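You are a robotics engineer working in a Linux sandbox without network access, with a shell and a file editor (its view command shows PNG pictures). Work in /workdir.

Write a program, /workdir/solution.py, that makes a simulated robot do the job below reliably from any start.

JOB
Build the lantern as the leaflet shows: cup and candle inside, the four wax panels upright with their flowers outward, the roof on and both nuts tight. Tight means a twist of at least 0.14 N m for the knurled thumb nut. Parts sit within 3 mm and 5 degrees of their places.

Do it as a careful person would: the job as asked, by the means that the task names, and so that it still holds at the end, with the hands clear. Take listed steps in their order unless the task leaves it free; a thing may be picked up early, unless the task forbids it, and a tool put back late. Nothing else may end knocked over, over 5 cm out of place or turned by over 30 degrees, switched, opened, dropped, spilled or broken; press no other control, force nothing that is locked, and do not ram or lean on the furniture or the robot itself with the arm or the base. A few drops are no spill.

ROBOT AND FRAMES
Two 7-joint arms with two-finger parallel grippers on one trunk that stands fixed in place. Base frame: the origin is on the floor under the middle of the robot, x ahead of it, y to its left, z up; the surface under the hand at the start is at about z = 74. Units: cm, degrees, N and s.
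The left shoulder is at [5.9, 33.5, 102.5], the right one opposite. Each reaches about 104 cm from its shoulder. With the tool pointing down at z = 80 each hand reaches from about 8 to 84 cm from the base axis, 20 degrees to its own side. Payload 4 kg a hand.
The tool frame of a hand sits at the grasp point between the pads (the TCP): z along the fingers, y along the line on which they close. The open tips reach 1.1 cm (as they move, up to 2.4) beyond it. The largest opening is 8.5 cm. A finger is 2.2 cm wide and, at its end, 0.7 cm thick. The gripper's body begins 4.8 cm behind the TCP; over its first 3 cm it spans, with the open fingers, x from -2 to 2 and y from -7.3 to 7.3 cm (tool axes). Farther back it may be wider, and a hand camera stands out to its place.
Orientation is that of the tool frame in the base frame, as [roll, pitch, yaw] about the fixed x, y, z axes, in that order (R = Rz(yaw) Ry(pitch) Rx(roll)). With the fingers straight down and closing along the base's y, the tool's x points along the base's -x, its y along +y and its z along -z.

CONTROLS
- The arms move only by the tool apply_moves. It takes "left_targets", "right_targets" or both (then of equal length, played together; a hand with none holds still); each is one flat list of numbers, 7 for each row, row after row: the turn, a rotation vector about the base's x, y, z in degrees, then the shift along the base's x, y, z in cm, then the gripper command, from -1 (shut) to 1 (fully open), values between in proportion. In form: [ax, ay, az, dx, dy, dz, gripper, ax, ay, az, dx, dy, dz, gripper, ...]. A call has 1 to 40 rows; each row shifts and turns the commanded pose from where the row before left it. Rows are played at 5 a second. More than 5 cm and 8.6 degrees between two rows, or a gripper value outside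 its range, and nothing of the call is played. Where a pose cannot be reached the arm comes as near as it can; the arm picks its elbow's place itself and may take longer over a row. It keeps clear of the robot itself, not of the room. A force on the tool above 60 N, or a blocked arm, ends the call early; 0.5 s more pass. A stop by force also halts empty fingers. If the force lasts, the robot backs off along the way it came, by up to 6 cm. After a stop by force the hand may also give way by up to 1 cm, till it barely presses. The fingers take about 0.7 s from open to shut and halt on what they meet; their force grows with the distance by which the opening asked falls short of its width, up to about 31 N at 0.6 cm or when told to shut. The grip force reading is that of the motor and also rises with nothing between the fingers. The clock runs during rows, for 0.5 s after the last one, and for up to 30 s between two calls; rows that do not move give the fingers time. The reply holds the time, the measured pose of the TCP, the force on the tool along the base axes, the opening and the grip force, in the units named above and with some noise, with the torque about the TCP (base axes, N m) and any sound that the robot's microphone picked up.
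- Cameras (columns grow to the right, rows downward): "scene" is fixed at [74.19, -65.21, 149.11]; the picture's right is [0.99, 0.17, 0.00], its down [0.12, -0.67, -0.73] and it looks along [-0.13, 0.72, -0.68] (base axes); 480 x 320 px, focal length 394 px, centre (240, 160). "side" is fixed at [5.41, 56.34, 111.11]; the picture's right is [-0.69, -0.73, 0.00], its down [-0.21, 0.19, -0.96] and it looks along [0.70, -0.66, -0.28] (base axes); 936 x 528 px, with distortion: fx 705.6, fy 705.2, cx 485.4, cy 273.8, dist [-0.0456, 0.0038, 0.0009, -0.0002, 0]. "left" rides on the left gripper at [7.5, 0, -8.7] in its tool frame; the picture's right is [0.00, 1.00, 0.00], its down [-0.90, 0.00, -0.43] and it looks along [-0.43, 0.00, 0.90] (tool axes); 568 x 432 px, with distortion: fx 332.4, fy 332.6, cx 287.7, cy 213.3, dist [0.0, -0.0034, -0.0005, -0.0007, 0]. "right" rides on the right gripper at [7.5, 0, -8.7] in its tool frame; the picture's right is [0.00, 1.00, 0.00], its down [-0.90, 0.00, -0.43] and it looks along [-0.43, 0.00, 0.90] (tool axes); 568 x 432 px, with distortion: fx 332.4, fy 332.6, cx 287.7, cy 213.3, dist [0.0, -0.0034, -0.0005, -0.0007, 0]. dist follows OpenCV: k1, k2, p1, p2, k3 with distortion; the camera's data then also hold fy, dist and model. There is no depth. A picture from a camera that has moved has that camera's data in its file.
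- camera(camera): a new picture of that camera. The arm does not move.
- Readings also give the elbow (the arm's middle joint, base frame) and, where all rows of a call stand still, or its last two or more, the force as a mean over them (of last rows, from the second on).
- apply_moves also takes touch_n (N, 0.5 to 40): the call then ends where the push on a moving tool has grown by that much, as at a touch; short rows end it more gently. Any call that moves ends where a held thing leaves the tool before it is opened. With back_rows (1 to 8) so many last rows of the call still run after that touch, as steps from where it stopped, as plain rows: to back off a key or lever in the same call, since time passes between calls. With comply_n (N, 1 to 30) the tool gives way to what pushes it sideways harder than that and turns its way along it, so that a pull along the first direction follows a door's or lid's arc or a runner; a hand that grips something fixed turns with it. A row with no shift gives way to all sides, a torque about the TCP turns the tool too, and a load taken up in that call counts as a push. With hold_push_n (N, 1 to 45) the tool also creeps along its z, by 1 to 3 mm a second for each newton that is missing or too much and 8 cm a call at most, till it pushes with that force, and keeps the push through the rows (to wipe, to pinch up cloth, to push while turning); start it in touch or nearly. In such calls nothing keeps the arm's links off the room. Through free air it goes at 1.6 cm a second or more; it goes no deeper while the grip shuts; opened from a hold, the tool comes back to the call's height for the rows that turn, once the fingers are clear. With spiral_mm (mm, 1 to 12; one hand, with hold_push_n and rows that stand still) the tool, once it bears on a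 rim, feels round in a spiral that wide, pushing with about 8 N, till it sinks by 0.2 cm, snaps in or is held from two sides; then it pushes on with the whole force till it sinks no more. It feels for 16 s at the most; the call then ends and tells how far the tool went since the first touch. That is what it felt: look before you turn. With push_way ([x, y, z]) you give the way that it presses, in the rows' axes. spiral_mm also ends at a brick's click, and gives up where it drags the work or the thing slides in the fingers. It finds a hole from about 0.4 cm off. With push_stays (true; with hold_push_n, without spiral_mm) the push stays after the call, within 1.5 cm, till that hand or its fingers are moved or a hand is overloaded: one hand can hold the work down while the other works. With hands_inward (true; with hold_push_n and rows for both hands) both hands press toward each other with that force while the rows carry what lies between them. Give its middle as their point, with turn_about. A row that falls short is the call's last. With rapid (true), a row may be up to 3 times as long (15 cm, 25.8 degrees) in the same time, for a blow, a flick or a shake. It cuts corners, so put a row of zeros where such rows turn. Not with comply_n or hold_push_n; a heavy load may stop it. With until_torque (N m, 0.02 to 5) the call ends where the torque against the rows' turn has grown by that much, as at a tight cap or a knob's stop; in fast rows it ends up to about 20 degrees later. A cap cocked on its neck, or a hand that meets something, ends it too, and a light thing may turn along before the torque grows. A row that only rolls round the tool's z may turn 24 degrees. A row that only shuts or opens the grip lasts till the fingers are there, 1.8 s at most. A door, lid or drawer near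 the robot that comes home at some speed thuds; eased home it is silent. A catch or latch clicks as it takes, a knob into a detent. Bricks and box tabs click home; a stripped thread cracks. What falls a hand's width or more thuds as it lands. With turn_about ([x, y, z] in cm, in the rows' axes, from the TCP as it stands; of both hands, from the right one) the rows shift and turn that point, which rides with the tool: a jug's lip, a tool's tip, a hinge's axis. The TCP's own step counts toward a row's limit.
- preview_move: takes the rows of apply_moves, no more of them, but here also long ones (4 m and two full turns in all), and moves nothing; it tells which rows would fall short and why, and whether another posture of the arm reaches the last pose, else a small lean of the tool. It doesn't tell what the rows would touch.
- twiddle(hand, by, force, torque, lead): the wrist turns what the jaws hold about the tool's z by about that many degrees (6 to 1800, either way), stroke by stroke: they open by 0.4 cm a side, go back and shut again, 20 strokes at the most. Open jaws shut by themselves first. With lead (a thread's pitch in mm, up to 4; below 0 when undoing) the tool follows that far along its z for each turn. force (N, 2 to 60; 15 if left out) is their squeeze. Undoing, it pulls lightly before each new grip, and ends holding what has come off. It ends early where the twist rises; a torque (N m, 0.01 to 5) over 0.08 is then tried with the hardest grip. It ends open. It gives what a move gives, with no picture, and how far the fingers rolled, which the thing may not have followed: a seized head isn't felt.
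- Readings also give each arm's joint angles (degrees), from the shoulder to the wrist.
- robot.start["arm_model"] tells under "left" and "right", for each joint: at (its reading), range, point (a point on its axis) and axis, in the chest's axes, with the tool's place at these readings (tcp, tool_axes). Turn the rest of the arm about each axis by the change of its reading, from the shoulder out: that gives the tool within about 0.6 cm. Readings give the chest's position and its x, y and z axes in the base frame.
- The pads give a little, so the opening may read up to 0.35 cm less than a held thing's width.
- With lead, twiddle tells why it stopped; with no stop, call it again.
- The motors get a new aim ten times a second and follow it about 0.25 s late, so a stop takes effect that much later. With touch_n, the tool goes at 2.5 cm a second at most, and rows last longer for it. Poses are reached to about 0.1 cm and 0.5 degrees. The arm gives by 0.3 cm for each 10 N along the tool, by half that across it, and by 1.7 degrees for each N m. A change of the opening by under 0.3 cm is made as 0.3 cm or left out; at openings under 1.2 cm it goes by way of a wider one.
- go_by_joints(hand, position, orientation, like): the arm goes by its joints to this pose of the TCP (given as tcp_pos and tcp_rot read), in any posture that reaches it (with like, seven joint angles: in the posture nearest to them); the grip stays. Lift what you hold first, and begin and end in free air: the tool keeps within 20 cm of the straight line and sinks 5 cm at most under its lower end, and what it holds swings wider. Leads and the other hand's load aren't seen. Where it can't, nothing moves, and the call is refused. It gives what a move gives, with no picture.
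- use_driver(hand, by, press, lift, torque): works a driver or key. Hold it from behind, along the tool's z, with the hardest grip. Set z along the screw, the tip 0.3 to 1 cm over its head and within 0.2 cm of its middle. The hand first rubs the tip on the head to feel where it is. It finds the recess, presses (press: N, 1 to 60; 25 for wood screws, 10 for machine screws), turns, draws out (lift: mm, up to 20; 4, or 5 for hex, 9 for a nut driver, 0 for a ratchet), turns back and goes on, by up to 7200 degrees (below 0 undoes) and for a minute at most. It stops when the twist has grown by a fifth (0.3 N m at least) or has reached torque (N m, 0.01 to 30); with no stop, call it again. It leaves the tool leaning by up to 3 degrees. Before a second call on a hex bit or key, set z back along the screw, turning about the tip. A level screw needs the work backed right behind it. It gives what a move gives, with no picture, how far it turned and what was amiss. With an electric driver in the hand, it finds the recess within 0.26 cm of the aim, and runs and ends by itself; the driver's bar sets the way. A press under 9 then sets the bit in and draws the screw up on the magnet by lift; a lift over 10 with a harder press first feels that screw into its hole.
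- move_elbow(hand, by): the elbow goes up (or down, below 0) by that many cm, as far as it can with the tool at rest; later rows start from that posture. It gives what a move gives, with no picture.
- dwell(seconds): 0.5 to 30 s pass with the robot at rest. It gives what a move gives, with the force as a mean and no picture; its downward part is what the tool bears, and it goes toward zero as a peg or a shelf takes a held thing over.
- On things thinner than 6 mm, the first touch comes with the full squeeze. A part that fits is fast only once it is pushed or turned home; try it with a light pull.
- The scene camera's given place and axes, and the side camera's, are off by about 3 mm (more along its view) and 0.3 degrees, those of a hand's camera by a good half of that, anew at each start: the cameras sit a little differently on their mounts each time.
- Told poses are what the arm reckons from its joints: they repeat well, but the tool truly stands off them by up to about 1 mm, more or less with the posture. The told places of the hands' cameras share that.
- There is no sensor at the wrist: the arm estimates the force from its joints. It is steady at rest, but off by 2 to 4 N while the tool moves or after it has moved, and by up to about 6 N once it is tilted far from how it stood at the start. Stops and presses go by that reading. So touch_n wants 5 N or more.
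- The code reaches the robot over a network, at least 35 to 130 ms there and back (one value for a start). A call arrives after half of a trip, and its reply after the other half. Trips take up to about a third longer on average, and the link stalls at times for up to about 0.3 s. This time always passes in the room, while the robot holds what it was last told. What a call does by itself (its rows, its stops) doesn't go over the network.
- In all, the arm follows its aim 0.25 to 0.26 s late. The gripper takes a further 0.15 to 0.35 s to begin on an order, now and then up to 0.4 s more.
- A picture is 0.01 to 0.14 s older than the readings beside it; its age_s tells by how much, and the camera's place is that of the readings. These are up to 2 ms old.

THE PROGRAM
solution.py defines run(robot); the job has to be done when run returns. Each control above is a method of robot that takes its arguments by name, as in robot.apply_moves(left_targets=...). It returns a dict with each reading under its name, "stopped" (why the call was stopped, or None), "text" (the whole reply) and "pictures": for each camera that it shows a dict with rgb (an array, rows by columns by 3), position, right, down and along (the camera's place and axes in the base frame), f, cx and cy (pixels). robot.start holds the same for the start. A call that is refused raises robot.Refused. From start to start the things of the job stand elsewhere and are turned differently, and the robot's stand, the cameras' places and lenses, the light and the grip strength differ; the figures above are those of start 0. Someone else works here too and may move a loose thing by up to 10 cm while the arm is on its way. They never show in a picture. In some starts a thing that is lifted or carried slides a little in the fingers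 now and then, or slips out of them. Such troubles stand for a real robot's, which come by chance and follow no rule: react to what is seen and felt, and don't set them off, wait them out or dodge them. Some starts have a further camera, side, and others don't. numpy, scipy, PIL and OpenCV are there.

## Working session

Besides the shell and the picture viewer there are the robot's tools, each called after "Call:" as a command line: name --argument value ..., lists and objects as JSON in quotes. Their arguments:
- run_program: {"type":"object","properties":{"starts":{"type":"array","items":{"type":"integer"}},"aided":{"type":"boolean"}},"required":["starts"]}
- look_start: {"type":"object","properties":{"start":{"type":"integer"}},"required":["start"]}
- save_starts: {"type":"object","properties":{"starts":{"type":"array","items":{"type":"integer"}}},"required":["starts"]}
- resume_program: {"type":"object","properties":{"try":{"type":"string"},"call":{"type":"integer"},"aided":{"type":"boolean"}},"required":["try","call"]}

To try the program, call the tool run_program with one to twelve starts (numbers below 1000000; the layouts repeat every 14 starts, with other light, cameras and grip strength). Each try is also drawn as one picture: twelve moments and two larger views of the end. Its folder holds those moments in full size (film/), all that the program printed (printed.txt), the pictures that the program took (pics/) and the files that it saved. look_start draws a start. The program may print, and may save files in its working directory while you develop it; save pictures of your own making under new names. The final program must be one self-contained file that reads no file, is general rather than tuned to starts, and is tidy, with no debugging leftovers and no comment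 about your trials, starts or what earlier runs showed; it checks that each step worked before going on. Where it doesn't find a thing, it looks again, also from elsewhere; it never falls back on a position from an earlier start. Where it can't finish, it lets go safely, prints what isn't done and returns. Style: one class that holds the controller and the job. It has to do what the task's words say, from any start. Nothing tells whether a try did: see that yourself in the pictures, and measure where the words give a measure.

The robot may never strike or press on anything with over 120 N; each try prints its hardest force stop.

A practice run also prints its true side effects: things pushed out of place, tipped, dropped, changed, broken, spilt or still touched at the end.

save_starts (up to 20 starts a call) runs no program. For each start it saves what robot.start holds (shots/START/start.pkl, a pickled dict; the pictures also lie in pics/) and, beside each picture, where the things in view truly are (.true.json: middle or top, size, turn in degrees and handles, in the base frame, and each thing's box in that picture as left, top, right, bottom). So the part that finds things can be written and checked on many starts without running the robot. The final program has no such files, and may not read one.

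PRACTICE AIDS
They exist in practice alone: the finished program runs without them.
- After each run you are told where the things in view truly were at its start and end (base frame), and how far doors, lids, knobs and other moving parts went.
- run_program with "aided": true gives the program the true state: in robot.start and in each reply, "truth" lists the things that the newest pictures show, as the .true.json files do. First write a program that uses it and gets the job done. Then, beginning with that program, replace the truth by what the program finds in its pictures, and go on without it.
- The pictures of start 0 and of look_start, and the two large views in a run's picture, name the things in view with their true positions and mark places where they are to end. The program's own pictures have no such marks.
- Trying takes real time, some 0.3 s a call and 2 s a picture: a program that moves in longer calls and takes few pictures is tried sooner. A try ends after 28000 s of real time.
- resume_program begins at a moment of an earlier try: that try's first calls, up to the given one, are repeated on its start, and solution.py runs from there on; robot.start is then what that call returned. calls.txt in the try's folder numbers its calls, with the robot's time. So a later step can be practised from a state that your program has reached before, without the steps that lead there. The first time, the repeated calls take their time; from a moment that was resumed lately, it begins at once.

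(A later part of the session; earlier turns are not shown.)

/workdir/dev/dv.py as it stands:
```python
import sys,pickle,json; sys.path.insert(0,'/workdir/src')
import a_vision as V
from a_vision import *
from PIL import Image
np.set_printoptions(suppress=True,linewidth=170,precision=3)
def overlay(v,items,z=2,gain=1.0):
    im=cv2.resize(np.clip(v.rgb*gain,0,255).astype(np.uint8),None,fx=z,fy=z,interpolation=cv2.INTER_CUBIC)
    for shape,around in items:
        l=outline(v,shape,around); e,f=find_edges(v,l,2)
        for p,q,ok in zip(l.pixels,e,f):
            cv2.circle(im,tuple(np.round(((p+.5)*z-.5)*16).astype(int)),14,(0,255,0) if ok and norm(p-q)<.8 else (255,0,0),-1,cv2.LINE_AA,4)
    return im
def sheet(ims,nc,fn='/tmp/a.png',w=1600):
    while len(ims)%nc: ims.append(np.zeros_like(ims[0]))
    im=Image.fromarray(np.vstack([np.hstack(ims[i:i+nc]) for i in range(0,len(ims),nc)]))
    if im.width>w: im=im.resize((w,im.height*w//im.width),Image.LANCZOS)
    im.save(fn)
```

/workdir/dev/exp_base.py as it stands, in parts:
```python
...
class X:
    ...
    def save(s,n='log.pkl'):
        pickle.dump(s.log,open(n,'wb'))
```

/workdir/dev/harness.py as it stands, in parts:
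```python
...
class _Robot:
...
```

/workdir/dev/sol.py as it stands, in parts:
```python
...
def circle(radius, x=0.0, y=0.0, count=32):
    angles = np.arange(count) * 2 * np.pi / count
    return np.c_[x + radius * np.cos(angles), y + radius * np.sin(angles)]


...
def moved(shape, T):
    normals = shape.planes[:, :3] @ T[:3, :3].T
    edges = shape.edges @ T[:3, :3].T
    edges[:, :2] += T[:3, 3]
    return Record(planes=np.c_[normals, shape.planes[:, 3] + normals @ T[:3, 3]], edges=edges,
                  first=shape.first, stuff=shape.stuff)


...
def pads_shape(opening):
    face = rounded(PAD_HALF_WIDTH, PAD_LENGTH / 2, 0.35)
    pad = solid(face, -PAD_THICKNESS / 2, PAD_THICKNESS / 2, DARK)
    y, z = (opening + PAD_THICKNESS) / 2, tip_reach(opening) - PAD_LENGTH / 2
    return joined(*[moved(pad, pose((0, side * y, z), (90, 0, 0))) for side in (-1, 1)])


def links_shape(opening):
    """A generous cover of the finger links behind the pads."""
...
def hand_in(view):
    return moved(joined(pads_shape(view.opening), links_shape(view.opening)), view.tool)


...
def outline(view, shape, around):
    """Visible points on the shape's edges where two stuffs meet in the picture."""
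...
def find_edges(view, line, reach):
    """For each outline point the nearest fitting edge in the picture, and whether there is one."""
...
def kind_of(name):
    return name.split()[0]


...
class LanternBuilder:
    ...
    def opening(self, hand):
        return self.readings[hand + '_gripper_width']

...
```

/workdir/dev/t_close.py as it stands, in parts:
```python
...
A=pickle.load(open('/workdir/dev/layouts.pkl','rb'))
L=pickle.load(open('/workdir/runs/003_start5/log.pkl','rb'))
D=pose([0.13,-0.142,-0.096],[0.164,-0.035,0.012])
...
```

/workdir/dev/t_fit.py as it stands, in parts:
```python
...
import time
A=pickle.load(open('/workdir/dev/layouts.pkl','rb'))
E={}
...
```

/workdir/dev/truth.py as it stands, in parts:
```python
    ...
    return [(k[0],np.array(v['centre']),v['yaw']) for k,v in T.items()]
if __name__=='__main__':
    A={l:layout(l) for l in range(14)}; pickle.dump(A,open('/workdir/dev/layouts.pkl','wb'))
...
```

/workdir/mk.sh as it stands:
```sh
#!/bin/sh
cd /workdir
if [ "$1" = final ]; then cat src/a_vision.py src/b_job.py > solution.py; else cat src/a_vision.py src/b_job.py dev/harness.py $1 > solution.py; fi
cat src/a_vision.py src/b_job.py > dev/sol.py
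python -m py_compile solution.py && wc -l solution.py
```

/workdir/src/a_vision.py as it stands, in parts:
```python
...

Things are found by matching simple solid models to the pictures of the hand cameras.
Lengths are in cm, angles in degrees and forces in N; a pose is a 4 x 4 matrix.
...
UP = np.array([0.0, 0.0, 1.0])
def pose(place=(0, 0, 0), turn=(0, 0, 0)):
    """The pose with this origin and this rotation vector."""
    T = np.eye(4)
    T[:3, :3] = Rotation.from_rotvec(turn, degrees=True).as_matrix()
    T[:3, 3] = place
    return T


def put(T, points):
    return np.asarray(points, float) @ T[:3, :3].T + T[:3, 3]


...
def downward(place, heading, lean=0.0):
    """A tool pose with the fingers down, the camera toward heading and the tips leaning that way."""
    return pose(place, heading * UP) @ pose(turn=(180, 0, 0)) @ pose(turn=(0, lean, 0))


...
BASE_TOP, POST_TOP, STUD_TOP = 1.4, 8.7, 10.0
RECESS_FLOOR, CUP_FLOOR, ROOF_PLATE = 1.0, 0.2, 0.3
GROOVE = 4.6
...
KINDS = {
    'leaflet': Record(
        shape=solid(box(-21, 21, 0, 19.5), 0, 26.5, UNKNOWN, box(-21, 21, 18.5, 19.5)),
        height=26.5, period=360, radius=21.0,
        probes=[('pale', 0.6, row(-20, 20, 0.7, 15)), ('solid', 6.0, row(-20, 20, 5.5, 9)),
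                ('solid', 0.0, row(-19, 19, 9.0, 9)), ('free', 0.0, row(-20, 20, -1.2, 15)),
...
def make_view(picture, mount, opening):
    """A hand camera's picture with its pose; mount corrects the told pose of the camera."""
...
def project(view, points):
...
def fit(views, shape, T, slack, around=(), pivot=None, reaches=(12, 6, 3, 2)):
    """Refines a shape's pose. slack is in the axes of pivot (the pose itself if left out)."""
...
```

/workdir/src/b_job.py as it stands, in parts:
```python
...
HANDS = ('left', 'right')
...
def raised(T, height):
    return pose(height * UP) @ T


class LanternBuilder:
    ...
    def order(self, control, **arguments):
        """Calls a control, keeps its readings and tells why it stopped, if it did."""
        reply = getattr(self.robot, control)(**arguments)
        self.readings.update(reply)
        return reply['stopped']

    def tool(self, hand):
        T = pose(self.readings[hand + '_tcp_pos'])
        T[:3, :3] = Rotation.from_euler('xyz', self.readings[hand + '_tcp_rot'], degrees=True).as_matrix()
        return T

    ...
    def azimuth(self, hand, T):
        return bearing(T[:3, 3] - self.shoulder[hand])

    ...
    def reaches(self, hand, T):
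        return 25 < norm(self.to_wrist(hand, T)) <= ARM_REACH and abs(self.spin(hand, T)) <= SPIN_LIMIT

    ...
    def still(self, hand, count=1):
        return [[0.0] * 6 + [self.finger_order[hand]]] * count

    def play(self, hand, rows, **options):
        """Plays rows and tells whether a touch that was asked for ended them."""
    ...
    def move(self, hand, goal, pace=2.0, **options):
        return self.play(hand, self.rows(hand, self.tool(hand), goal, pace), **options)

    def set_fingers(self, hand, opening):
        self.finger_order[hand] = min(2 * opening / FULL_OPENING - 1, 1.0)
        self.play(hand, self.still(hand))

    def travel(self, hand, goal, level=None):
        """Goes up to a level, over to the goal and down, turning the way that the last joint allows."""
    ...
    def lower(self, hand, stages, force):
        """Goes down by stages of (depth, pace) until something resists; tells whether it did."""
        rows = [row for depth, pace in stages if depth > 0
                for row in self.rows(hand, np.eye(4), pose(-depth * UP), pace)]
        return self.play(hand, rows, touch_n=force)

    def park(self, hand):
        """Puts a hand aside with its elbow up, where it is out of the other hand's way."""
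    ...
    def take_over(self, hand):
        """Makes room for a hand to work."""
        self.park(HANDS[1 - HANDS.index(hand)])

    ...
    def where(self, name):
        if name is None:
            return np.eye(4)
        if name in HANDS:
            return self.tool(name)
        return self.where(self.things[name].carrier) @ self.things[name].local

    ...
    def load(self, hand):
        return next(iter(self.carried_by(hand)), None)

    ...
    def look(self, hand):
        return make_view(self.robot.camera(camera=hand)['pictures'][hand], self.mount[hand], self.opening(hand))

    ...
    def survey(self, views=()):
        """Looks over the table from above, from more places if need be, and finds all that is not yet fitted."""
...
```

```bash
cd /workdir && grep -v "^    #.*apply" runs/007_start2/log.txt | cut -c1-330 | sed 's/VIEW \([0-9]*\) .*/VIEW \1/' | head -150
```

```text
    #3 go_by l n0 t18.5 p[47.4, 32.63, 103.96] r[-179.9, 0.1, -0.2] F[-1.3, -0.8, 0.5] w8.5 g0.0 J3,7 0.1,-0.2 
  > survey
    #6 VIEW 0
    #8 VIEW 1
    #12 VIEW 2
    #14 VIEW 3
      fit frame sup 0.71 n 597 d [-0.05 -0.22 -0.  ] r [0.   0.   0.37] -> <[55.95  0.98 74.  ] y135.4 t0.0>
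      fit block sup 0.61 n 554 d [ 0.21  0.12 -0.  ] r [-0.    0.    1.36] -> <[44.21  8.12 74.  ] y141.4 t0.0>
      fit roof sup 0.88 n 406 d [-0.11 -0.13 -0.  ] r [ 0.   -0.    0.28] -> <[70.69 -4.13 74.  ] y40.3 t0.0>
      fit cup sup 0.57 n 115 d [ 0.01  0.04 -0.  ] r [ 0. -0.  0.] -> <[62.41 18.04 74.  ] y0.0 t0.0>
      fit candle sup 0.65 n 125 d [-0.02  0.21 -0.  ] r [-0. -0.  0.] -> <[ 53.98 -14.99  74.  ] y0.0 t0.0>
      fit nut sup 0.98 n 103 d [-0.02  0.1  -0.  ] r [ 0. -0.  0.] -> <[59.58 26.9  74.  ] y0.0 t0.0>
      fit nut sup 0.79 n 153 d [-0.12  0.05 -0.  ] r [-0.  0. -0.] -> <[65.08  5.25 74.  ] y-0.0 t0.0>
  > ready_frame
  > shift frame fn
  > pick left frame <[55.99 -5.24 82.21] y-44.6 t0.0>
    #18 VIEW 4
      fit frame sup 0.97 n 264 d [ 0.13 -0.06 -0.1 ] r [ 0.    0.   -0.32] -> <[56.08  0.93 73.9 ] y135.1 t0.0>
  > release left
  > install cup
  > pick left cup <[62.41 18.04 77.06] y-15.0 t0.0>
    #28 VIEW 5
      fit cup sup 0.88 n 108 d [-0.   -0.08 -0.06] r [-0.  0. -0.] -> <[62.41 17.96 73.94] y0.0 t0.0>
  > seat left cup <[0. 0. 1.] y180.0 t0.0>
    #33 VIEW 6
      fit cup sup 0.75 n 93 d [ 0.02  0.01 -0.06] r [-0.52 -0.26 -0.  ] -> <[54.11 -3.79 84.66] y-66.6 t0.2>
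      fit frame sup 0.85 n 235 d [ 0.13 -0.07 -0.09] r [0.4  0.11 0.09] -> <[54.21 -3.91 73.91] y113.1 t0.6>
  < seat -0.11
  > release left frame
    #44 VIEW 7
      fit cup sup 0.89 n 72 d [ 0.07 -0.09  0.14] r [-0.  0.  0.] -> <[54.32 -4.02 74.94] y-67.1 t0.3>
  > install candle
  > pick right candle <[ 53.98 -14.99  78.87] y90.0 t0.0>
    #48 VIEW 8
      fit candle sup 0.51 n 87 d [-0.14  0.13 -0.03] r [-0.  0.  0.] -> <[ 53.85 -14.86  73.97] y0.0 t0.0>
  > seat right candle <[0.  0.  1.2] y-90.0 t0.0>
    #53 VIEW 9
      fit candle sup 0.78 n 104 d [-0.4  -0.19 -0.42] r [-0.65  1.5   0.01] -> <[53.84 -4.07 84.17] y23.3 t1.6>
      fit frame sup 0.70 n 232 d [-0.25 -0.06 -0.05] r [-0.34  0.06 -0.06] -> <[53.96 -3.97 73.85] y113.1 t0.3>
  < seat -0.35
  > release right frame
    #63 VIEW 10
      fit candle sup 0.98 n 43 d [0.03 0.08 0.1 ] r [0. 0. 0.] -> <[54.   -3.86 74.8 ] y22.7 t0.2>
  > install panel 1
  > pick left panel 1 <[48.71 13.74 82.11] y-38.6 t0.0>
    #67 VIEW 11
      fit panel sup 0.95 n 75 d [ 0.2  -0.15 -0.  ] r [-0.   -0.    0.08] -> <[48.91 13.59 74.6 ] y-38.6 t0.0>
  > seat left panel 1 <[0.  4.6 1.4] y180.0 t0.0>
    #72 VIEW 12
      fit panel sup 0.96 n 90 d [-0.04  0.07 -0.13] r [ 0.14  0.3  -0.13] -> <[49.74 -5.78 84.47] y-67.0 t0.6>
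      fit frame sup 0.98 n 257 d [ 0.27  0.05 -0.03] r [0.06 0.04 0.1 ] -> <[54.23 -3.92 73.82] y113.2 t0.4>
  < seat 0.06
  > release left frame
    #83 VIEW 13
      fit panel sup 0.99 n 105 d [0.01 0.01 0.02] r [ 0.   -0.   -0.19] -> <[50.12 -5.74 75.31] y-66.9 t0.1>
  > install panel 2
  > pick left panel 2 <[45.71  9.99 82.11] y-38.6 t0.0>
    #86 VIEW 14
      fit panel sup 0.95 n 74 d [ 0.23 -0.19 -0.  ] r [-0.   -0.    0.14] -> <[45.94  9.8  74.6 ] y-38.5 t0.0>
  > seat left panel 2 <[-4.6  0.   1.4] y-90.0 t0.0>
    #91 VIEW 15
      fit panel sup 0.99 n 84 d [-0.2  -0.14 -0.13] r [0.1  0.64 0.13] -> <[55.87 -8.36 84.44] y23.4 t1.1>
      fit frame sup 0.96 n 272 d [-0.17 -0.11  0.05] r [-0.41  0.37 -0.09] -> <[54.06 -4.03 73.88] y113.1 t0.6>
  < seat 7.25
  > release left frame
    #102 VIEW 16
      fit panel sup 0.36 n 132 d [-0.01  0.21 -0.11] r [0.   0.   0.45] -> <[55.88 -8.1  82.4 ] y23.3 t0.4>
  > install panel 3
  > pick left panel 3 <[42.72  6.24 82.11] y-38.6 t0.0>
    #105 VIEW 17
      fit panel sup 0.96 n 73 d [ 0.22 -0.17 -0.  ] r [ 0.  -0.   0.1] -> <[42.93  6.07 74.6 ] y-38.5 t0.0>
  > seat left panel 3 <[-4.6  0.   1.4] y-90.0 t0.0>
    #110 VIEW 18
      fit panel sup 0.93 n 57 d [ 0.03 -0.13 -0.03] r [-0.06 -0.08 -0.1 ] -> <[55.83 -8.48 84.53] y23.1 t0.6>
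      fit frame sup 0.92 n 282 d [ 0.01 -0.01 -0.  ] r [-0.11  0.06  0.03] -> <[54.07 -4.04 73.87] y113.1 t0.7>
  < seat 7.41
  > release left frame
    #121 VIEW 19
      fit panel sup 0.51 n 63 d [ 0.12  0.07 -0.03] r [-0.   -0.    0.07] -> <[56.   -8.19 82.64] y23.1 t0.1>
  > install panel 4
  > pick left panel 4 <[39.72  2.49 82.11] y-38.6 t0.0>
    #124 VIEW 20
      fit panel sup 0.96 n 80 d [ 0.25 -0.19 -0.01] r [-0.    0.    0.16] -> <[39.97  2.3  74.59] y-38.5 t0.0>
  > seat left panel 4 <[-4.6  0.   1.4] y-90.0 t0.0>
    #129 VIEW 21
      fit panel sup 0.98 n 52 d [-0.07 -0.11 -0.06] r [ 0.19  0.08 -0.06] -> <[55.86 -8.37 84.5 ] y23.2 t0.6>
      fit frame sup 0.81 n 270 d [ 0.01 -0.01 -0.  ] r [-0.06  0.01  0.02] -> <[54.08 -4.06 73.87] y113.1 t0.7>
  < seat 7.37
  > release left frame
    #139 VIEW 22
      fit panel sup 0.98 n 52 d [-0.07 -0.07 -0.04] r [-0.   -0.   -0.15] -> <[55.81 -8.44 82.6 ] y22.9 t0.2>
  > install roof
  > shift roof fn
  > pick right roof <[70.51 -4.21 78.77] y25.3 t10.0>
    #143 VIEW 23
      fit roof sup 0.96 n 338 d [-0.09 -0.06 -0.09] r [ 0.   -0.    0.12] -> <[70.6  -4.19 73.91] y40.4 t0.0>
  > release right
  > pick left roof <[61.99 15.99 78.67] y-49.7 t0.3>
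    #154 VIEW 24
      fit roof sup 0.95 n 348 d [ 0.21  0.02 -0.09] r [0.   0.   0.23] -> <[62.18 15.99 73.9 ] y40.5 t0.3>
    #159 VIEW 25
      fit roof sup 0.97 n 386 d [ 0.04  0.02 -0.  ] r [ 0.26 -0.2  -0.02] -> <[62.33 16.06 76.84] y40.5 t0.1>
  > seat left roof <[0.  0.  8.7] y0.0 t0.0>
        TEXT heard: thud
    #161 VIEW 26
      fit roof sup 0.63 n 266 d [ 0.01  0.05 -0.12] r [ 3.   -3.51 -0.85] -> <[50.91 -5.47 85.65] y112.2 t4.0>
      fit frame sup 0.79 n 161 d [ 0.03  0.04 -0.07] r [ 0.19 -0.3   0.01] -> <[54.11 -4.02 73.81] y113.1 t0.3>
  < seat -0.15
  > release left frame
    #172 VIEW 27
      fit roof sup 0.93 n 259 d [ 0.09 -0.07  0.22] r [-0.   -0.    0.16] -> <[54.22 -4.05 82.58] y113.6 t0.7>
  > install nut 1
  > pick left nut 1 <[59.58 26.9  76.99] y0.0 t0.0>
    #175 VIEW 28
      fit nut sup 0.98 n 56 d [ 0.09 -0.01 -0.01] r [-0.  0. -0.] -> <[59.66 26.89 73.99] y0.0 t0.0>
  > seat left nut 1 <[4.6 4.6 9. ] y180.0 t0.0>
    #180 VIEW 29
      fit nut sup 0.91 n 23 d [ 0.06 -0.14  0.15] r [-0.04 -0.02  0.  ] -> <[48.11 -1.68 85.96] y-66.9 t0.9>
      fit roof sup 0.95 n 432 d [ 0.07  0.07 -0.01] r [-0.51  0.52  0.16] -> <[54.29 -3.98 82.57] y113.7 t0.2>
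      fit other sup 1.00 n 22 d [-0.02 -0.01  0.  ] r [ 0. -0. -0.] -> <[48.03 -1.62 73.87] y113.3 t1.0>
  < seat 1.26
  > tighten left nut 1
    #189 twidd l n0 t350.4 p[48.09, -1.5, 86.57] r[180.0, 0.7, 123.0] F[0.3, -0.2, -0.8] w3.16 g0.0 J3,7 -54.5,165.9 
        TEXT fingers rolled: 890.0 | strokes: 6
    #190 twidd l n0 t422.1 p[48.08, -1.45, 86.33] r[-179.0, 0.4, 122.9] F[0.3, -0.2, -0.9] w3.16 g0.1 J3,7 -54.8,166.8 
        TEXT fingers rolled: 900.0 | strokes: 6
    #191 twidd l n0 t483.2 p[48.08, -1.51, 86.17] r[179.4, -0.7, -83.5] F[-0.9, 0.7, -0.1] w3.16 g0.1 J3,7 -17.9,34.6 the twist at the wrist rose to the torque asked for
        TEXT fingers rolled: 553.0 | strokes: 6 | stopped: the twist at the wrist rose to the torque asked for
  > release left frame
    #194 VIEW 30
      fit nut sup 0.88 n 34 d [ 0.09 -0.07 -0.13] r [0. 0. 0.] -> <[48.15 -1.76 83.28] y-83.4 t1.0>
  > install nut 2
  > pick left nut 2 <[65.08  5.25 76.99] y15.0 t0.0>
    #197 VIEW 31
      fit nut sup 0.98 n 57 d [ 0.22 -0.02 -0.01] r [-0.  0. -0.] -> <[65.3   5.24 73.99] y-0.0 t0.0>
  > seat left nut 2 <[-4.6 -4.6  9. ] y180.0 t0.0>
    #202 VIEW 32
      fit nut sup 0.89 n 70 d [ 0.06 -0.1   0.04] r [ 0.17 -0.02 -0.  ] -> <[60.27 -6.41 85.72] y-66.6 t0.6>
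      fit roof sup 0.99 n 78 d [-0.08  0.06 -0.03] r [ 0.03 -0.02  0.23] -> <[54.19 -3.92 82.54] y113.9 t0.2>
      fit other sup 0.94 n 18 d [-0.    0.01  0.  ] r [-0.  0.  0.] -> <[60.06 -6.33 73.7 ] y113.5 t1.0>
  < seat 1.34
  > tighten left nut 2
    #210 twidd l n0 t527.9 p[60.17, -6.2, 86.62] r[179.8, -0.3, -26.3] F[-0.5, 0.7, -0.4] w0.0 g34.3 J3,7 -0.7,-9.6 the grip shut on nothing
        TEXT heard: thud | fingers rolled: 140.0 | strokes: 2 | stopped: the grip shut on nothing
    #211 twidd l n0 t529.9 p[60.17, -6.2, 86.62] r[179.8, -0.3, -26.3] F[-0.6, 0.8, -0.5] w0.0 g33.5 J3,7 -0.7,-9.6 the jaws are shut, and hold nothing
        TEXT fingers rolled: 0.0 | strokes: 0 | stopped: the jaws are shut, and hold nothing
    #212 twidd l n0 t532.0 p[60.17, -6.2, 86.62] r[179.8, -0.3, -26.3] F[-0.5, 0.8, -0.5] w0.0 g34.1 J3,7 -0.7,-9.6 the jaws are shut, and hold nothing
        TEXT fingers rolled: 0.0 | strokes: 0 | stopped: the jaws are shut, and hold nothing
  > release left frame
    #215 VIEW 33
```

View /workdir/runs/007_start2/film.png

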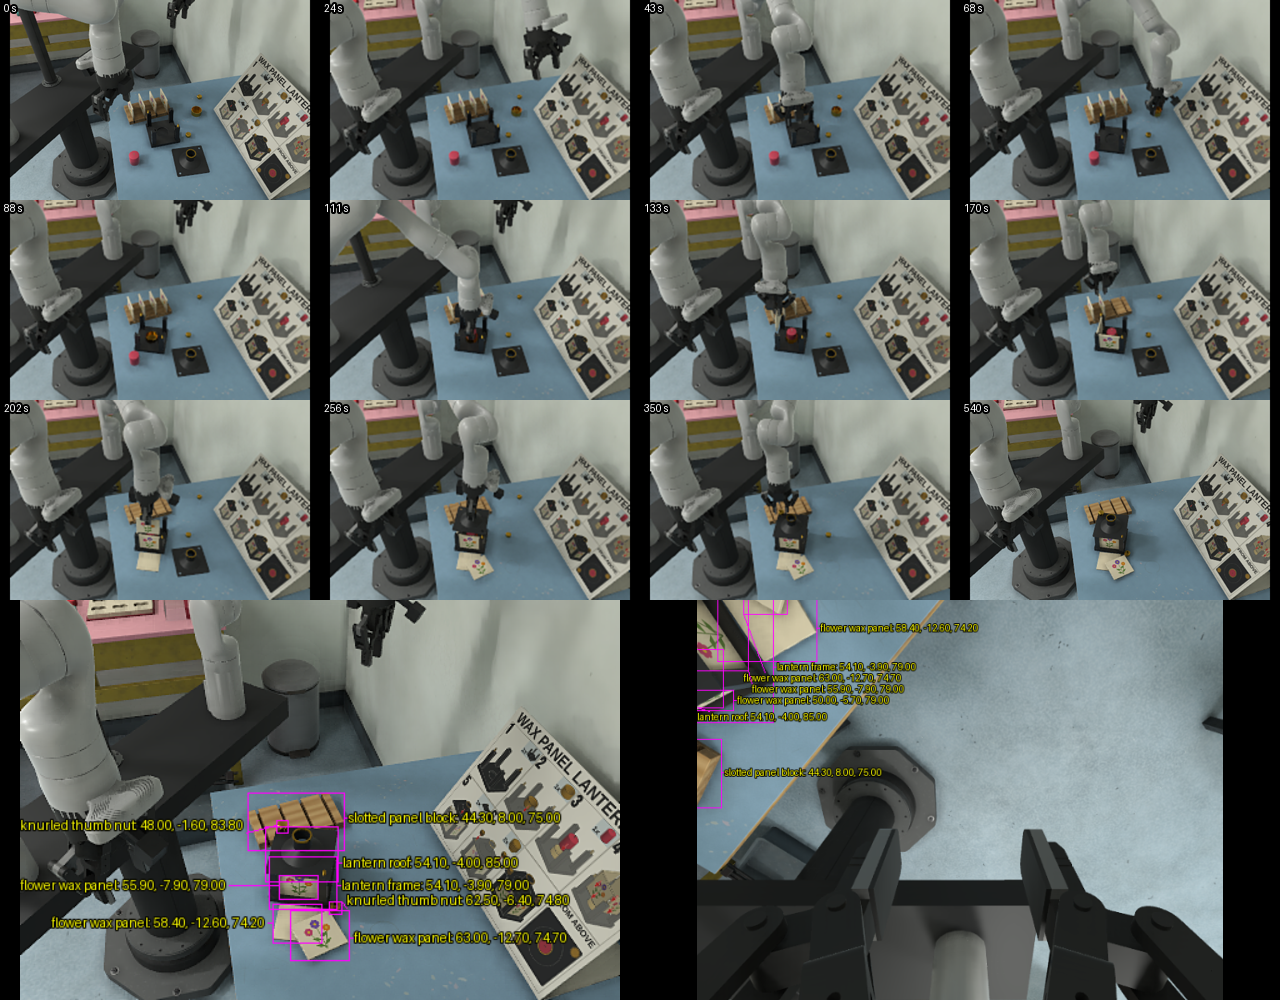

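```bash
cd /workdir && grep -E "^    #(7[2-9]|80|9[1-9]|18[0-8]|20[2-9]) " runs/007_start2/log.txt | cut -c1-150 | grep -v VIEW; sed -n '/> release left frame/,$p' runs/004_start5/printed.txt | head -0; grep -E "^ins|^corr" runs/004_start5/printed.txt | tail -12; cat > dev/t_post.py <<'E'
from dv import *
L=pickle.load(open('/workdir/runs/003_start5/log.pkl','rb'))
D=pose([0.13,-0.142,-0.096],[0.164,-0.035,0.012])
ims=[]
def ortho(v,T,cx,cy,z,half=1.3,n=400):
    a=np.linspace(-half,half,n); P=np.stack(np.meshgrid(cx+a,cy-a),-1); P=np.concatenate([P,np.full((n,n,1),z)],-1)
    im=cv2.remap(v.rgb,project(v,put(T,P)).astype(np.float32),None,cv2.INTER_CUBIC)
    im=(255*np.clip(im/150,0,1)**.8).astype(np.uint8).copy()
    for t in np.arange(3.2,5.7,.2):
        for sx in (-1,1):
            u=int((sx*t-cx+half)/(2*half)*(n-1)); w=int((cy-sx*t+half)/(2*half)*(n-1)); l=14 if abs(t-round(t))<.01 else 6
            cv2.line(im,(u,0),(u,l),(255,0,0)); cv2.line(im,(0,w),(l,w),(255,0,0))
    return im
for i in range(14,20):
    v=make_view(L[i][1]['pictures']['right'],D,8.53)
    f=fit([v],KINDS['frame'].shape,pose((58.85,-5.45,74),166*UP),[.3,.3,.2,0,0,1]); T=f.T
    e=put(inv(T),v.T[:3,3]); c=np.sign(e[:2])*4.4; print(i,e,f.support,T[:3,3])
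    ims.append(ortho(v,T,*c,POST_TOP))
sheet(ims,3)
E
cd dev && python t_post.py
```

```text
    #73 apply l n1 t130.9 p[50.03, -5.77, 91.81] r[-179.9, -0.5, -67.1] F[0.5, -1.0, 0.5] w0.47 g38.8 J3,7 -19.1,16.8 
    #74 apply l n1 t131.7 p[49.99, -5.72, 91.34] r[179.8, -1.1, -66.6] F[-0.8, -0.2, 1.9] w0.47 g39.5 J3,7 -19.2,16.6 
    #75 apply l n1 t132.6 p[49.95, -5.76, 90.89] r[179.9, -0.8, -66.7] F[-0.7, -1.1, 1.0] w0.47 g38.8 J3,7 -19.1,16.5 
    #76 apply l n1 t133.3 p[50.01, -5.82, 90.55] r[179.9, -0.8, -66.7] F[0.5, -0.8, 0.8] w0.47 g38.8 J3,7 -19.0,16.4 
    #77 apply l n1 t134.1 p[49.99, -5.81, 90.42] r[179.9, -0.9, -66.7] F[0.3, -0.9, 0.9] w0.47 g38.8 J3,7 -19.0,16.4 
    #78 apply l n1 t134.8 p[50.11, -5.77, 90.42] r[179.9, -0.9, -66.7] F[0.2, -0.8, 0.6] w0.47 g39.4 J3,7 -19.0,16.5 
    #79 apply l n1 t135.6 p[50.01, -5.83, 90.38] r[179.9, -0.8, -66.8] F[-0.1, -0.5, 0.6] w0.47 g39.0 J3,7 -19.0,16.4 
    #80 apply l n28 t141.9 p[50.12, -5.8, 82.85] r[180.0, -0.8, -66.8] F[0.9, -0.6, 2.2] w0.47 g39.0 J3,7 -17.6,15.2 stopped in row 28 (left hand): th
    #92 apply l n1 t156.8 p[55.95, -8.08, 91.8] r[179.6, -0.9, 23.2] F[-0.6, 0.7, 0.2] w0.47 g38.8 J3,7 3.3,-61.6 
    #93 apply l n1 t157.6 p[56.09, -8.08, 91.53] r[-180.0, -0.3, 23.2] F[-0.3, 0.1, 0.4] w0.47 g39.4 J3,7 3.1,-61.4 
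    #94 apply l n1 t158.3 p[56.05, -8.13, 90.96] r[-180.0, -0.4, 23.2] F[-0.6, 0.8, 0.8] w0.47 g39.4 J3,7 3.1,-61.5 
    #95 apply l n1 t159.1 p[56.07, -8.08, 90.59] r[-179.9, -0.3, 23.2] F[-0.7, 0.8, 0.9] w0.47 g39.4 J3,7 3.1,-61.4 
    #96 apply l n1 t159.8 p[56.06, -8.06, 90.52] r[180.0, -0.3, 23.2] F[-0.4, 0.7, 1.0] w0.47 g39.0 J3,7 3.1,-61.4 
    #97 apply l n1 t160.6 p[56.07, -8.07, 90.51] r[180.0, -0.3, 23.2] F[-0.3, 0.5, 0.9] w0.47 g39.5 J3,7 3.1,-61.4 
    #98 apply l n1 t161.3 p[56.01, -8.19, 90.55] r[180.0, -0.4, 23.2] F[0.0, -0.2, 0.8] w0.47 g39.2 J3,7 3.1,-61.5 
    #99 apply l n28 t163.4 p[56.06, -8.16, 90.12] r[-180.0, -0.4, 23.0] F[-1.0, -0.9, -0.6] w0.47 g39.0 J3,7 3.2,-61.4 stopped in row 8 (left hand): t
    #181 apply l n1 t283.1 p[48.12, -1.43, 88.39] r[-179.6, -0.4, -66.5] F[-1.6, -0.5, -1.0] w2.03 g41.9 J3,7 -15.8,18.3 
    #182 apply l n1 t283.8 p[48.2, -1.39, 87.92] r[-179.7, 0.1, -67.1] F[-1.0, -0.2, -1.2] w2.03 g40.9 J3,7 -15.7,18.7 
    #183 apply l n1 t284.6 p[48.07, -1.49, 87.38] r[-179.7, 0.1, -67.1] F[-0.2, 0.3, -1.2] w2.03 g42.0 J3,7 -15.7,18.4 
    #184 apply l n1 t285.3 p[48.11, -1.32, 87.16] r[-179.7, 0.1, -67.0] F[-0.6, 0.2, -0.9] w2.03 g42.2 J3,7 -15.6,18.5 
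    #185 apply l n1 t286.1 p[48.16, -1.44, 86.97] r[-179.7, 0.1, -67.1] F[0.2, 0.0, -1.5] w2.03 g41.9 J3,7 -15.6,18.4 
    #186 apply l n1 t286.8 p[48.16, -1.45, 86.89] r[-179.7, 0.1, -67.0] F[0.4, -0.7, 0.6] w2.03 g41.5 J3,7 -15.6,18.4 
    #187 apply l n1 t287.6 p[48.11, -1.33, 86.89] r[-179.7, 0.1, -67.0] F[0.6, -0.4, -0.3] w2.03 g41.6 J3,7 -15.6,18.4 
    #188 apply l n13 t289.0 p[48.12, -1.33, 86.89] r[-179.7, 0.1, -67.0] F[0.6, -0.3, -0.2] w2.03 g42.1 J3,7 -15.6,18.4 stopped in row 4 (left hand): 
    #203 apply l n1 t502.0 p[60.11, -6.17, 88.33] r[179.9, 0.0, -66.3] F[0.8, -0.9, -0.4] w2.03 g41.4 J3,7 -8.4,27.6 
    #204 apply l n1 t502.7 p[60.17, -6.21, 87.91] r[-180.0, -0.5, -66.3] F[0.0, -0.7, -0.3] w2.03 g41.4 J3,7 -8.5,27.6 
    #205 apply l n1 t503.4 p[60.14, -6.16, 87.31] r[179.9, -0.4, -66.3] F[0.8, 1.1, -0.5] w2.03 g41.2 J3,7 -8.5,27.5 
    #206 apply l n1 t504.2 p[60.14, -6.17, 87.1] r[179.9, -0.4, -66.3] F[0.3, 1.5, -0.7] w2.03 g41.3 J3,7 -8.5,27.5 
    #207 apply l n1 t504.9 p[60.16, -6.18, 86.93] r[179.9, -0.4, -66.3] F[-0.1, 0.5, 0.9] w2.03 g42.0 J3,7 -8.5,27.5 
    #208 apply l n1 t505.7 p[60.15, -6.17, 86.93] r[179.9, -0.4, -66.3] F[0.1, 0.4, 0.5] w2.03 g41.5 J3,7 -8.5,27.5 
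    #209 apply l n13 t507.2 p[60.12, -6.13, 86.93] r[179.9, -0.4, -66.3] F[0.2, 0.7, 0.6] w2.03 g42.1 J3,7 -8.5,27.5 stopped in row 5 (left hand): the
corr [ 0.02 -0.06 -0.07] [-0.27 -0.24 -0.  ] [-0.7, 1.5, 1.7] 31.7
corr [-0.12  0.02  0.01] [ 0.27 -0.17  0.  ] [-0.5, 0.7, 1.5] 32.5
corr [ 0.07 -0.06 -0.04] [0.07 0.29 0.  ] [-0.4, 1.0, 0.9] 33.3
corr [0.02 0.07 0.11] [-0.29 -0.34 -0.  ] [-0.6, 1.9, 0.9] 34.1
ins [-0.06  0.13 -0.05] [ 0.39  0.32 -0.1 ] [1.8, 3.3, 0.2] 35.8
ins [ 0.02  0.12 -0.03] [ 0.07 -0.12 -0.1 ] [0.7, 5.9, 0.0] 37.2
ins [0.01 0.1  0.17] [ 0.19 -0.05 -0.1 ] [-0.3, 7.0, 2.6] 38.5
ins [0.01 0.   0.01] [0.12 0.07 0.7 ] [-1.8, 8.2, 3.3] 40.1
ins [0.03 0.01 0.14] [-0.22 -0.05  0.4 ] [-3.6, 8.7, 5.1] 41.7
ins [ 0.    0.01 -0.09] [-0.24 -0.15 -0.1 ] [-0.4, 6.3, 2.6] 43.3
ins [ 0.02  0.01 -0.09] [-0.05  0.22 -0.1 ] [0.1, 5.8, 0.9] 44.7
ins [0.02 0.02 0.6 ] [0.02 0.1  0.1 ] [0.2, 1.7, -0.2] 46.2
14 [-3.949  3.561 22.788] 0.7676767676767676 [58.86  -5.464 73.806]
15 [-3.941  3.75  17.193] 0.9126984126984127 [58.857 -5.426 73.972]
16 [-2.51   2.325 17.281] 0.9243243243243243 [58.856 -5.414 73.985]
17 [ 3.649  3.931 22.651] 1.0 [58.846 -5.43  74.024]
18 [ 3.736  3.896 17.141] 1.0 [58.89  -5.435 74.014]
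19 [ 2.208  2.482 17.17 ] 1.0 [58.873 -5.411 74.034]
```

View /tmp/a.png

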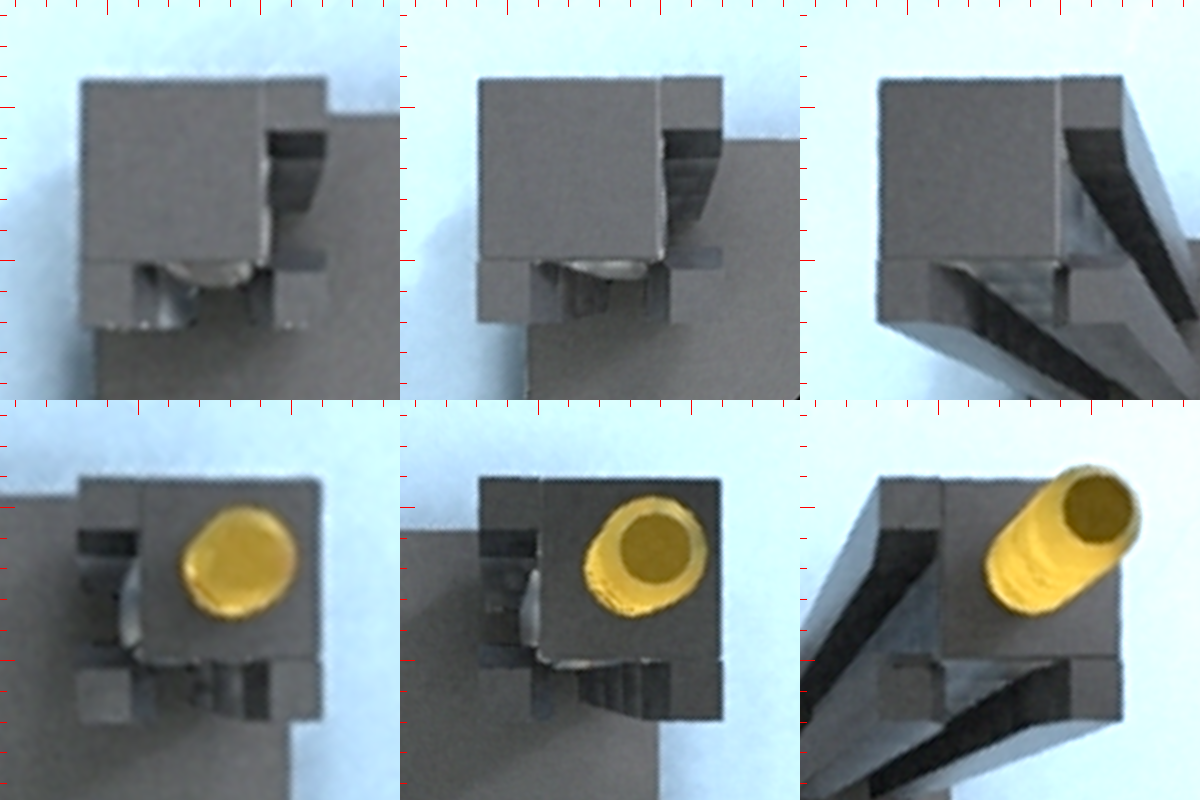

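```bash
cd /workdir
cat > dev/exp_nut.py <<'E'

def run(robot):
    b=_B[0]=LanternBuilder.__new__(LanternBuilder); b.robot=_Robot(robot); b.readings=dict(robot.start); b.things={}; b.finger_order={'left':-1.0,'right':1.0}
    h='left'; b.order('dwell',hand=h,seconds=0.5) if False else None
    b.readings.update(robot.dwell(seconds=0.5))
    T0=b.tool(h); out=[]
    for dy in (-.16,-.08,0,.08,.16):
        for dx in (-.16,-.08,0,.08,.16):
            T=T0.copy(); T[:3,3]=(60.1+dx,-6.22+dy,87.6); b.move(h,T); 
            b.lower(h,[(1.5,.12)],6); p=b.tool(h); q=put(p,[0,0,3.0]); out.append(q)
            b.move(h,raised(p,.7))
    print(np.round(np.array(out)-[60.1,-6.22,84],2).tolist())
E
./mk.sh dev/exp_nut.py
```

```text
1145 solution.py
```

Call:
resume_program --try "runs/007_start2" --call 203 --aided true

```text
start 2: the program ran to its end; ended at 610 s after 76 calls; force stops 0; side effects: wl nut1 is still touched; picture: runs/008_start2/film.png
truly, at the start (base frame, cm): lantern frame middle [56.0, 0.9, 79.0], turned 135.0 degrees; candle cup middle [62.3, 18.0, 75.1], turned 93.0 degrees; votive candle middle [54.0, -15.1, 76.7], turned 150.0 degrees; flower wax panel middle [39.8, 2.4, 78.2], turned -39.0 degrees; flower wax panel middle [42.8, 6.2, 78.2], turned -39.0 degrees; flower wax panel middle [45.8, 9.9, 78.2], turned -39.0 degrees; flower wax panel middle [48.8, 13.7, 78.2], turned -39.0 degrees; lantern roof middle [70.8, -4.2, 76.3], turned -139.0 degrees; knurled thumb nut middle [59.5, 26.9, 74.8], turned 136.0 degrees; knurled thumb nut middle [65.1, 5.2, 74.8], turned 59.0 degrees; slotted panel block middle [44.3, 8.0, 75.0], turned -39.0 degrees
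truly, at the end (base frame, cm): lantern frame middle [54.1, -3.8, 79.0], turned 115.0 degrees; candle cup middle [54.2, -3.7, 76.0], turned 43.0 degrees; votive candle middle [54.1, -3.6, 77.8], turned 85.0 degrees; flower wax panel middle [63.0, -12.7, 74.7], turned 60.0 degrees; flower wax panel middle [58.4, -12.6, 74.2], turned 25.0 degrees; flower wax panel middle [56.0, -7.7, 79.0], turned 25.0 degrees; flower wax panel middle [50.1, -5.6, 79.0], turned -65.0 degrees; lantern roof middle [54.2, -3.8, 85.0], turned -64.0 degrees; knurled thumb nut middle [48.0, -1.6, 83.8], turned -126.0 degrees; knurled thumb nut middle [60.1, -5.9, 85.1], turned -21.0 degrees; slotted panel block middle [44.3, 8.0, 75.0], turned -39.0 degrees; lantern leaflet middle [89.9, 16.9, 87.3], turned -41.0 degrees
[[-0.24, -0.18, -0.07], [-0.1, -0.11, -0.05], [0.11, -0.21, -0.47], [0.13, -0.15, -0.47], [0.11, -0.2, -0.48], [-0.23, -0.05, -0.08], [-0.2, -0.08, -0.07], [-0.02, -0.03, -0.07], [0.14, -0.02, -0.1], [0.14, -0.13, -0.45], [-0.21, 0.02, -0.07], [-0.11, 0.05, -0.08], [-0.01, 0.06, -0.05], [0.18, -0.05, -0.47], [0.19, 0.0, -0.49], [-0.22, 0.23, -0.06], [-0.03, 0.08, -0.08], [-0.03, 0.07, -0.05], [0.18, 0.01, -0.47], [0.22, 0.08, -0.46], [-0.31, 0.28, -0.05], [-0.09, 0.16, -0.06], [0.06, 0.15, -0.06], [0.23, 0.1, -0.47], [0.22, 0.17, -0.47]]
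```

```bash
cd /workdir && cat > dev/rv.py <<'E'
"""helpers to replay logged views"""
import sys,pickle,json,glob; sys.path.insert(0,'/workdir/dev')
import sol as S
from sol import *
from PIL import Image
np.set_printoptions(suppress=True,linewidth=170,precision=3)
def load(run):
    d=sorted(glob.glob(f'/workdir/runs/{run}*'))[0]
    V=pickle.load(open(d+'/views.pkl','rb'))
    for e in V: e['picture']['rgb']=cv2.imdecode(e['picture']['rgb'],1)
    return V
def view(e,mount=None):
    return make_view(e['picture'],e['mount'][e['hand']] if mount is None else mount,e['readings'][e['hand']+'_gripper_width'])
def shapes(e,*but): return [moved(KINDS[kind_of(n)].shape,T) for n,T in e['things'].items() if n not in but]
def overlay(v,items,z=2,gain=1.0):
    im=cv2.resize(np.clip(v.rgb*gain,0,255).astype(np.uint8),None,fx=z,fy=z,interpolation=cv2.INTER_CUBIC)
    for shape,around in items:
        l=outline(v,shape,around); e,f=find_edges(v,l,2)
        for p,q,ok in zip(l.pixels,e,f):
            cv2.circle(im,tuple(np.round(((p+.5)*z-.5)*16).astype(int)),16,(0,255,0) if ok and norm(p-q)<.8 else (255,0,0),-1,cv2.LINE_AA,4)
    return im
def crop(im,c,z,w,h):
    u,v=(np.array(c)*z).astype(int); im=np.pad(im,((h,h),(w,w),(0,0))); u=np.clip(u,0,im.shape[1]-2*w); v=np.clip(v,0,im.shape[0]-2*h)
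    return im[v+h-h//2:v+h+h//2,u+w-w//2:u+w+w//2]
def sheet(ims,nc,fn='/tmp/a.png',w=1500):
    while len(ims)%nc: ims.append(np.zeros_like(ims[0]))
    im=Image.fromarray(np.vstack([np.hstack(ims[i:i+nc]) for i in range(0,len(ims),nc)]))
    if im.width>w: im=im.resize((w,im.height*w//im.width),Image.LANCZOS)
    im.save(fn)
def raw(V,idx,nc=3,w=1500):
    ims=[]
    for i in idx:
        im=V[i]['picture']['rgb'].copy(); cv2.putText(im,str(i),(4,22),0,.8,(255,255,0),2); ims.append(im)
    sheet(ims,nc,w=w)
if __name__=='__main__':
    raw(load(sys.argv[1]),[int(a) for a in sys.argv[2].split(',')],int(sys.argv[3]) if len(sys.argv)>3 else 3)
E
cd dev && cat > t1.py <<'E'
from rv import *
V=load('007')
ims=[]
for i,n,z in [(29,'nut 1',5),(32,'nut 2',5),(9,'candle',3),(6,'cup',3),(15,'panel 2',2),(8,'candle',3)]:
    e=V[i]; v=view(e); T=V[i]['things'][n]
    f=fit([v],KINDS[kind_of(n)].shape,T,(0.3,0.1,0.2,0.3,1,0),shapes(e,n),v.tool@pose((0,0,1.2)))
    print(n,put(inv(v.tool),T[:3,3]),put(inv(v.tool),f.T[:3,3]),f.support, e['mount'][e['hand']][:3,3])
    im=overlay(v,[(moved(KINDS[kind_of(n)].shape,f.T),[hand_in(v)]+shapes(e,n)),(moved(pads_shape(v.opening),v.tool),[moved(links_shape(v.opening),v.tool)])],z,1.3)
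    ims.append(crop(im,project(v,put(T,[0,0,KINDS[kind_of(n)].height/2])),z,500,560))
sheet(ims,3)
E
python t1.py
```

```text
nut 1 [-0.146  0.068  2.926] [0.008 0.075 2.777] 0.9130434782608695 [0.045 0.074 0.216]
nut 2 [-0.156  0.05   2.932] [-0.04   0.034  2.895] 0.8857142857142857 [0.045 0.074 0.216]
candle [ 0.094 -0.044  4.851] [-0.349 -0.028  5.266] 0.7596153846153846 [ 0.089 -0.006  0.08 ]
cup [-0.146  0.027  3.11 ] [-0.145  0.008  3.169] 0.7526881720430108 [0.045 0.074 0.216]
panel 2 [-0.086 -0.057  7.511] [-0.324 -0.016  7.638] 0.9880952380952381 [0.045 0.074 0.216]
candle [ 0.042  0.146 10.76 ] [-0.098  0.01  11.159] 0.788235294117647 [ 0.089 -0.006  0.08 ]
```

View /tmp/a.png

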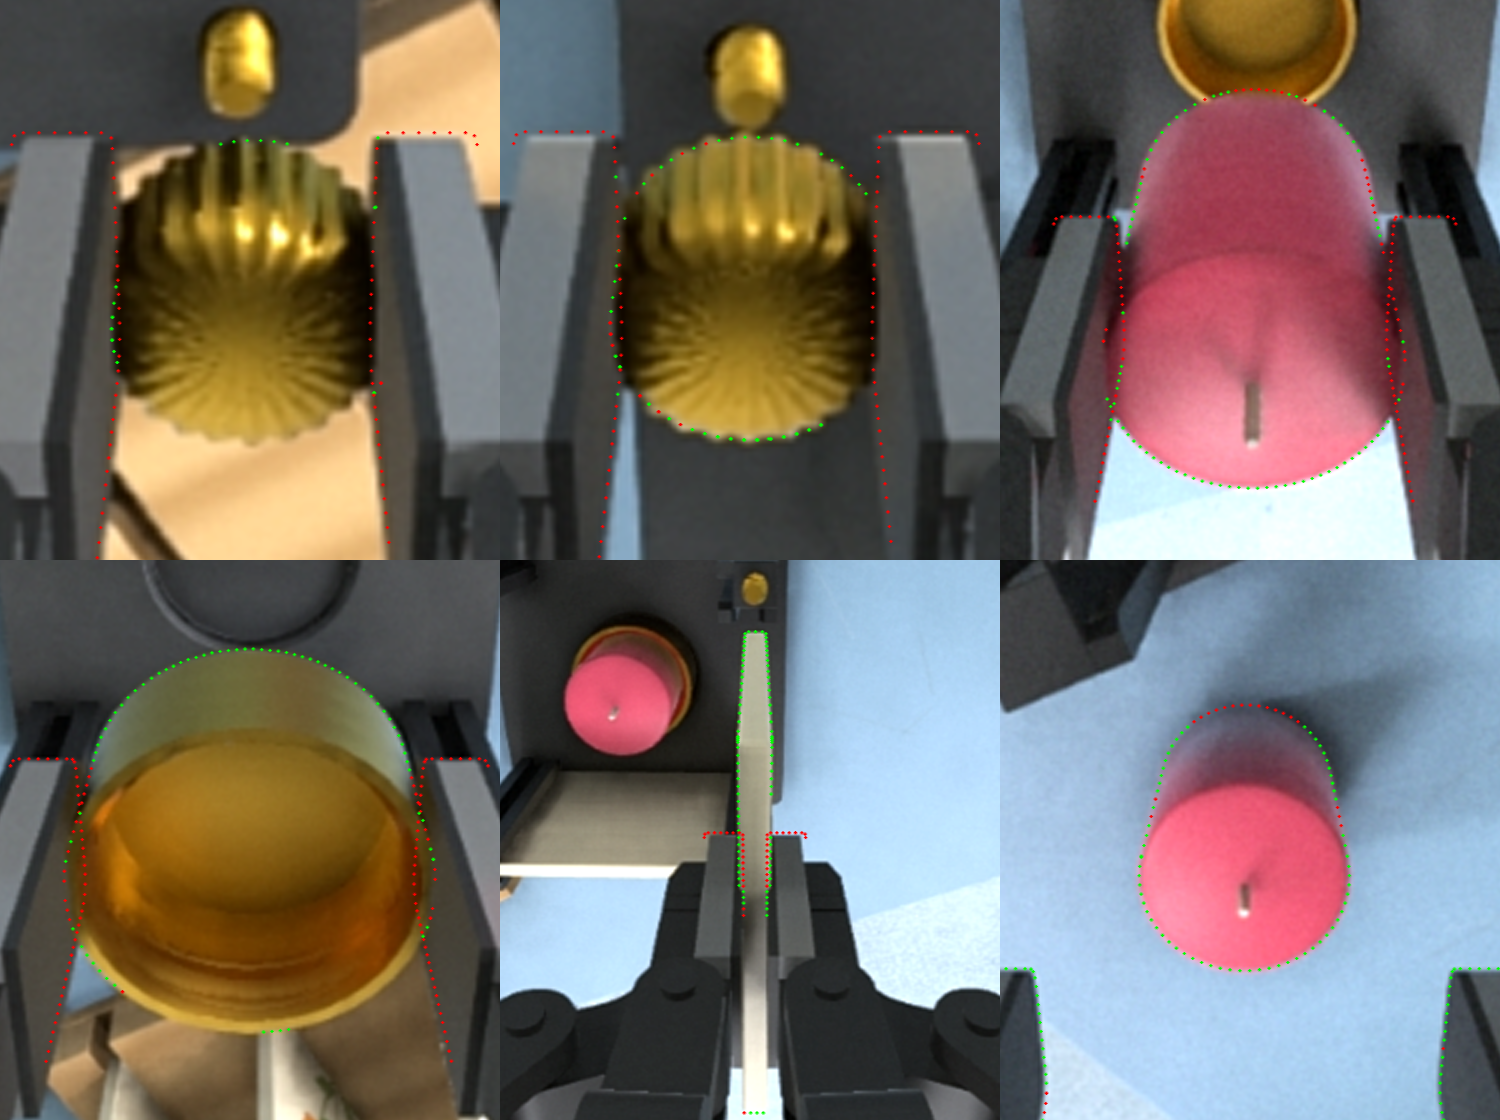

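```bash
cd /workdir
cat > dev/exp_cal.py <<'E'

def run(robot):
    b=_B[0]=LanternBuilder(_Robot(robot))
    for hand in sorted(HANDS, key=lambda hand: abs(b.tool(hand)[1, 3])): b.park(hand)
    b.survey()
    F=b.where('frame')
    for hand in HANDS:
        b.take_over(hand); az=b.azimuth(hand,F)
        for z,spins in ((95,(-120,0,120)),(88,(120,0,-120))):
            for s in spins:
                b.travel(hand,downward((*F[:2,3],z),az+s),z); b.look(hand)
        for w in (5,2,0.5):
            b.set_fingers(hand,w); b.play(hand,b.still(hand,2)); b.travel(hand,downward((*(F[:2,3]+(0,-12 if hand=='right' else 0)),97),az+(0 if hand=='right' else 180)*0+60),97); b.look(hand)
        b.set_fingers(hand,8.5)
        for n in ('cup','candle','nut 1'):
            T=b.where(n); az=b.azimuth(hand,T)
            if b.reaches(hand,downward((*T[:2,3],88),az)):
                for s in (-90,90): b.travel(hand,downward((*T[:2,3],87),az+s),88); b.look(hand)
    for v in _VIEWS:
        v['picture'] = dict(v['picture']); v['picture']['rgb'] = cv2.imencode('.png', v['picture']['rgb'])[1]
    pickle.dump(_VIEWS, open('views.pkl', 'wb'))
E
./mk.sh dev/exp_cal.py
```

```text
1154 solution.py
```

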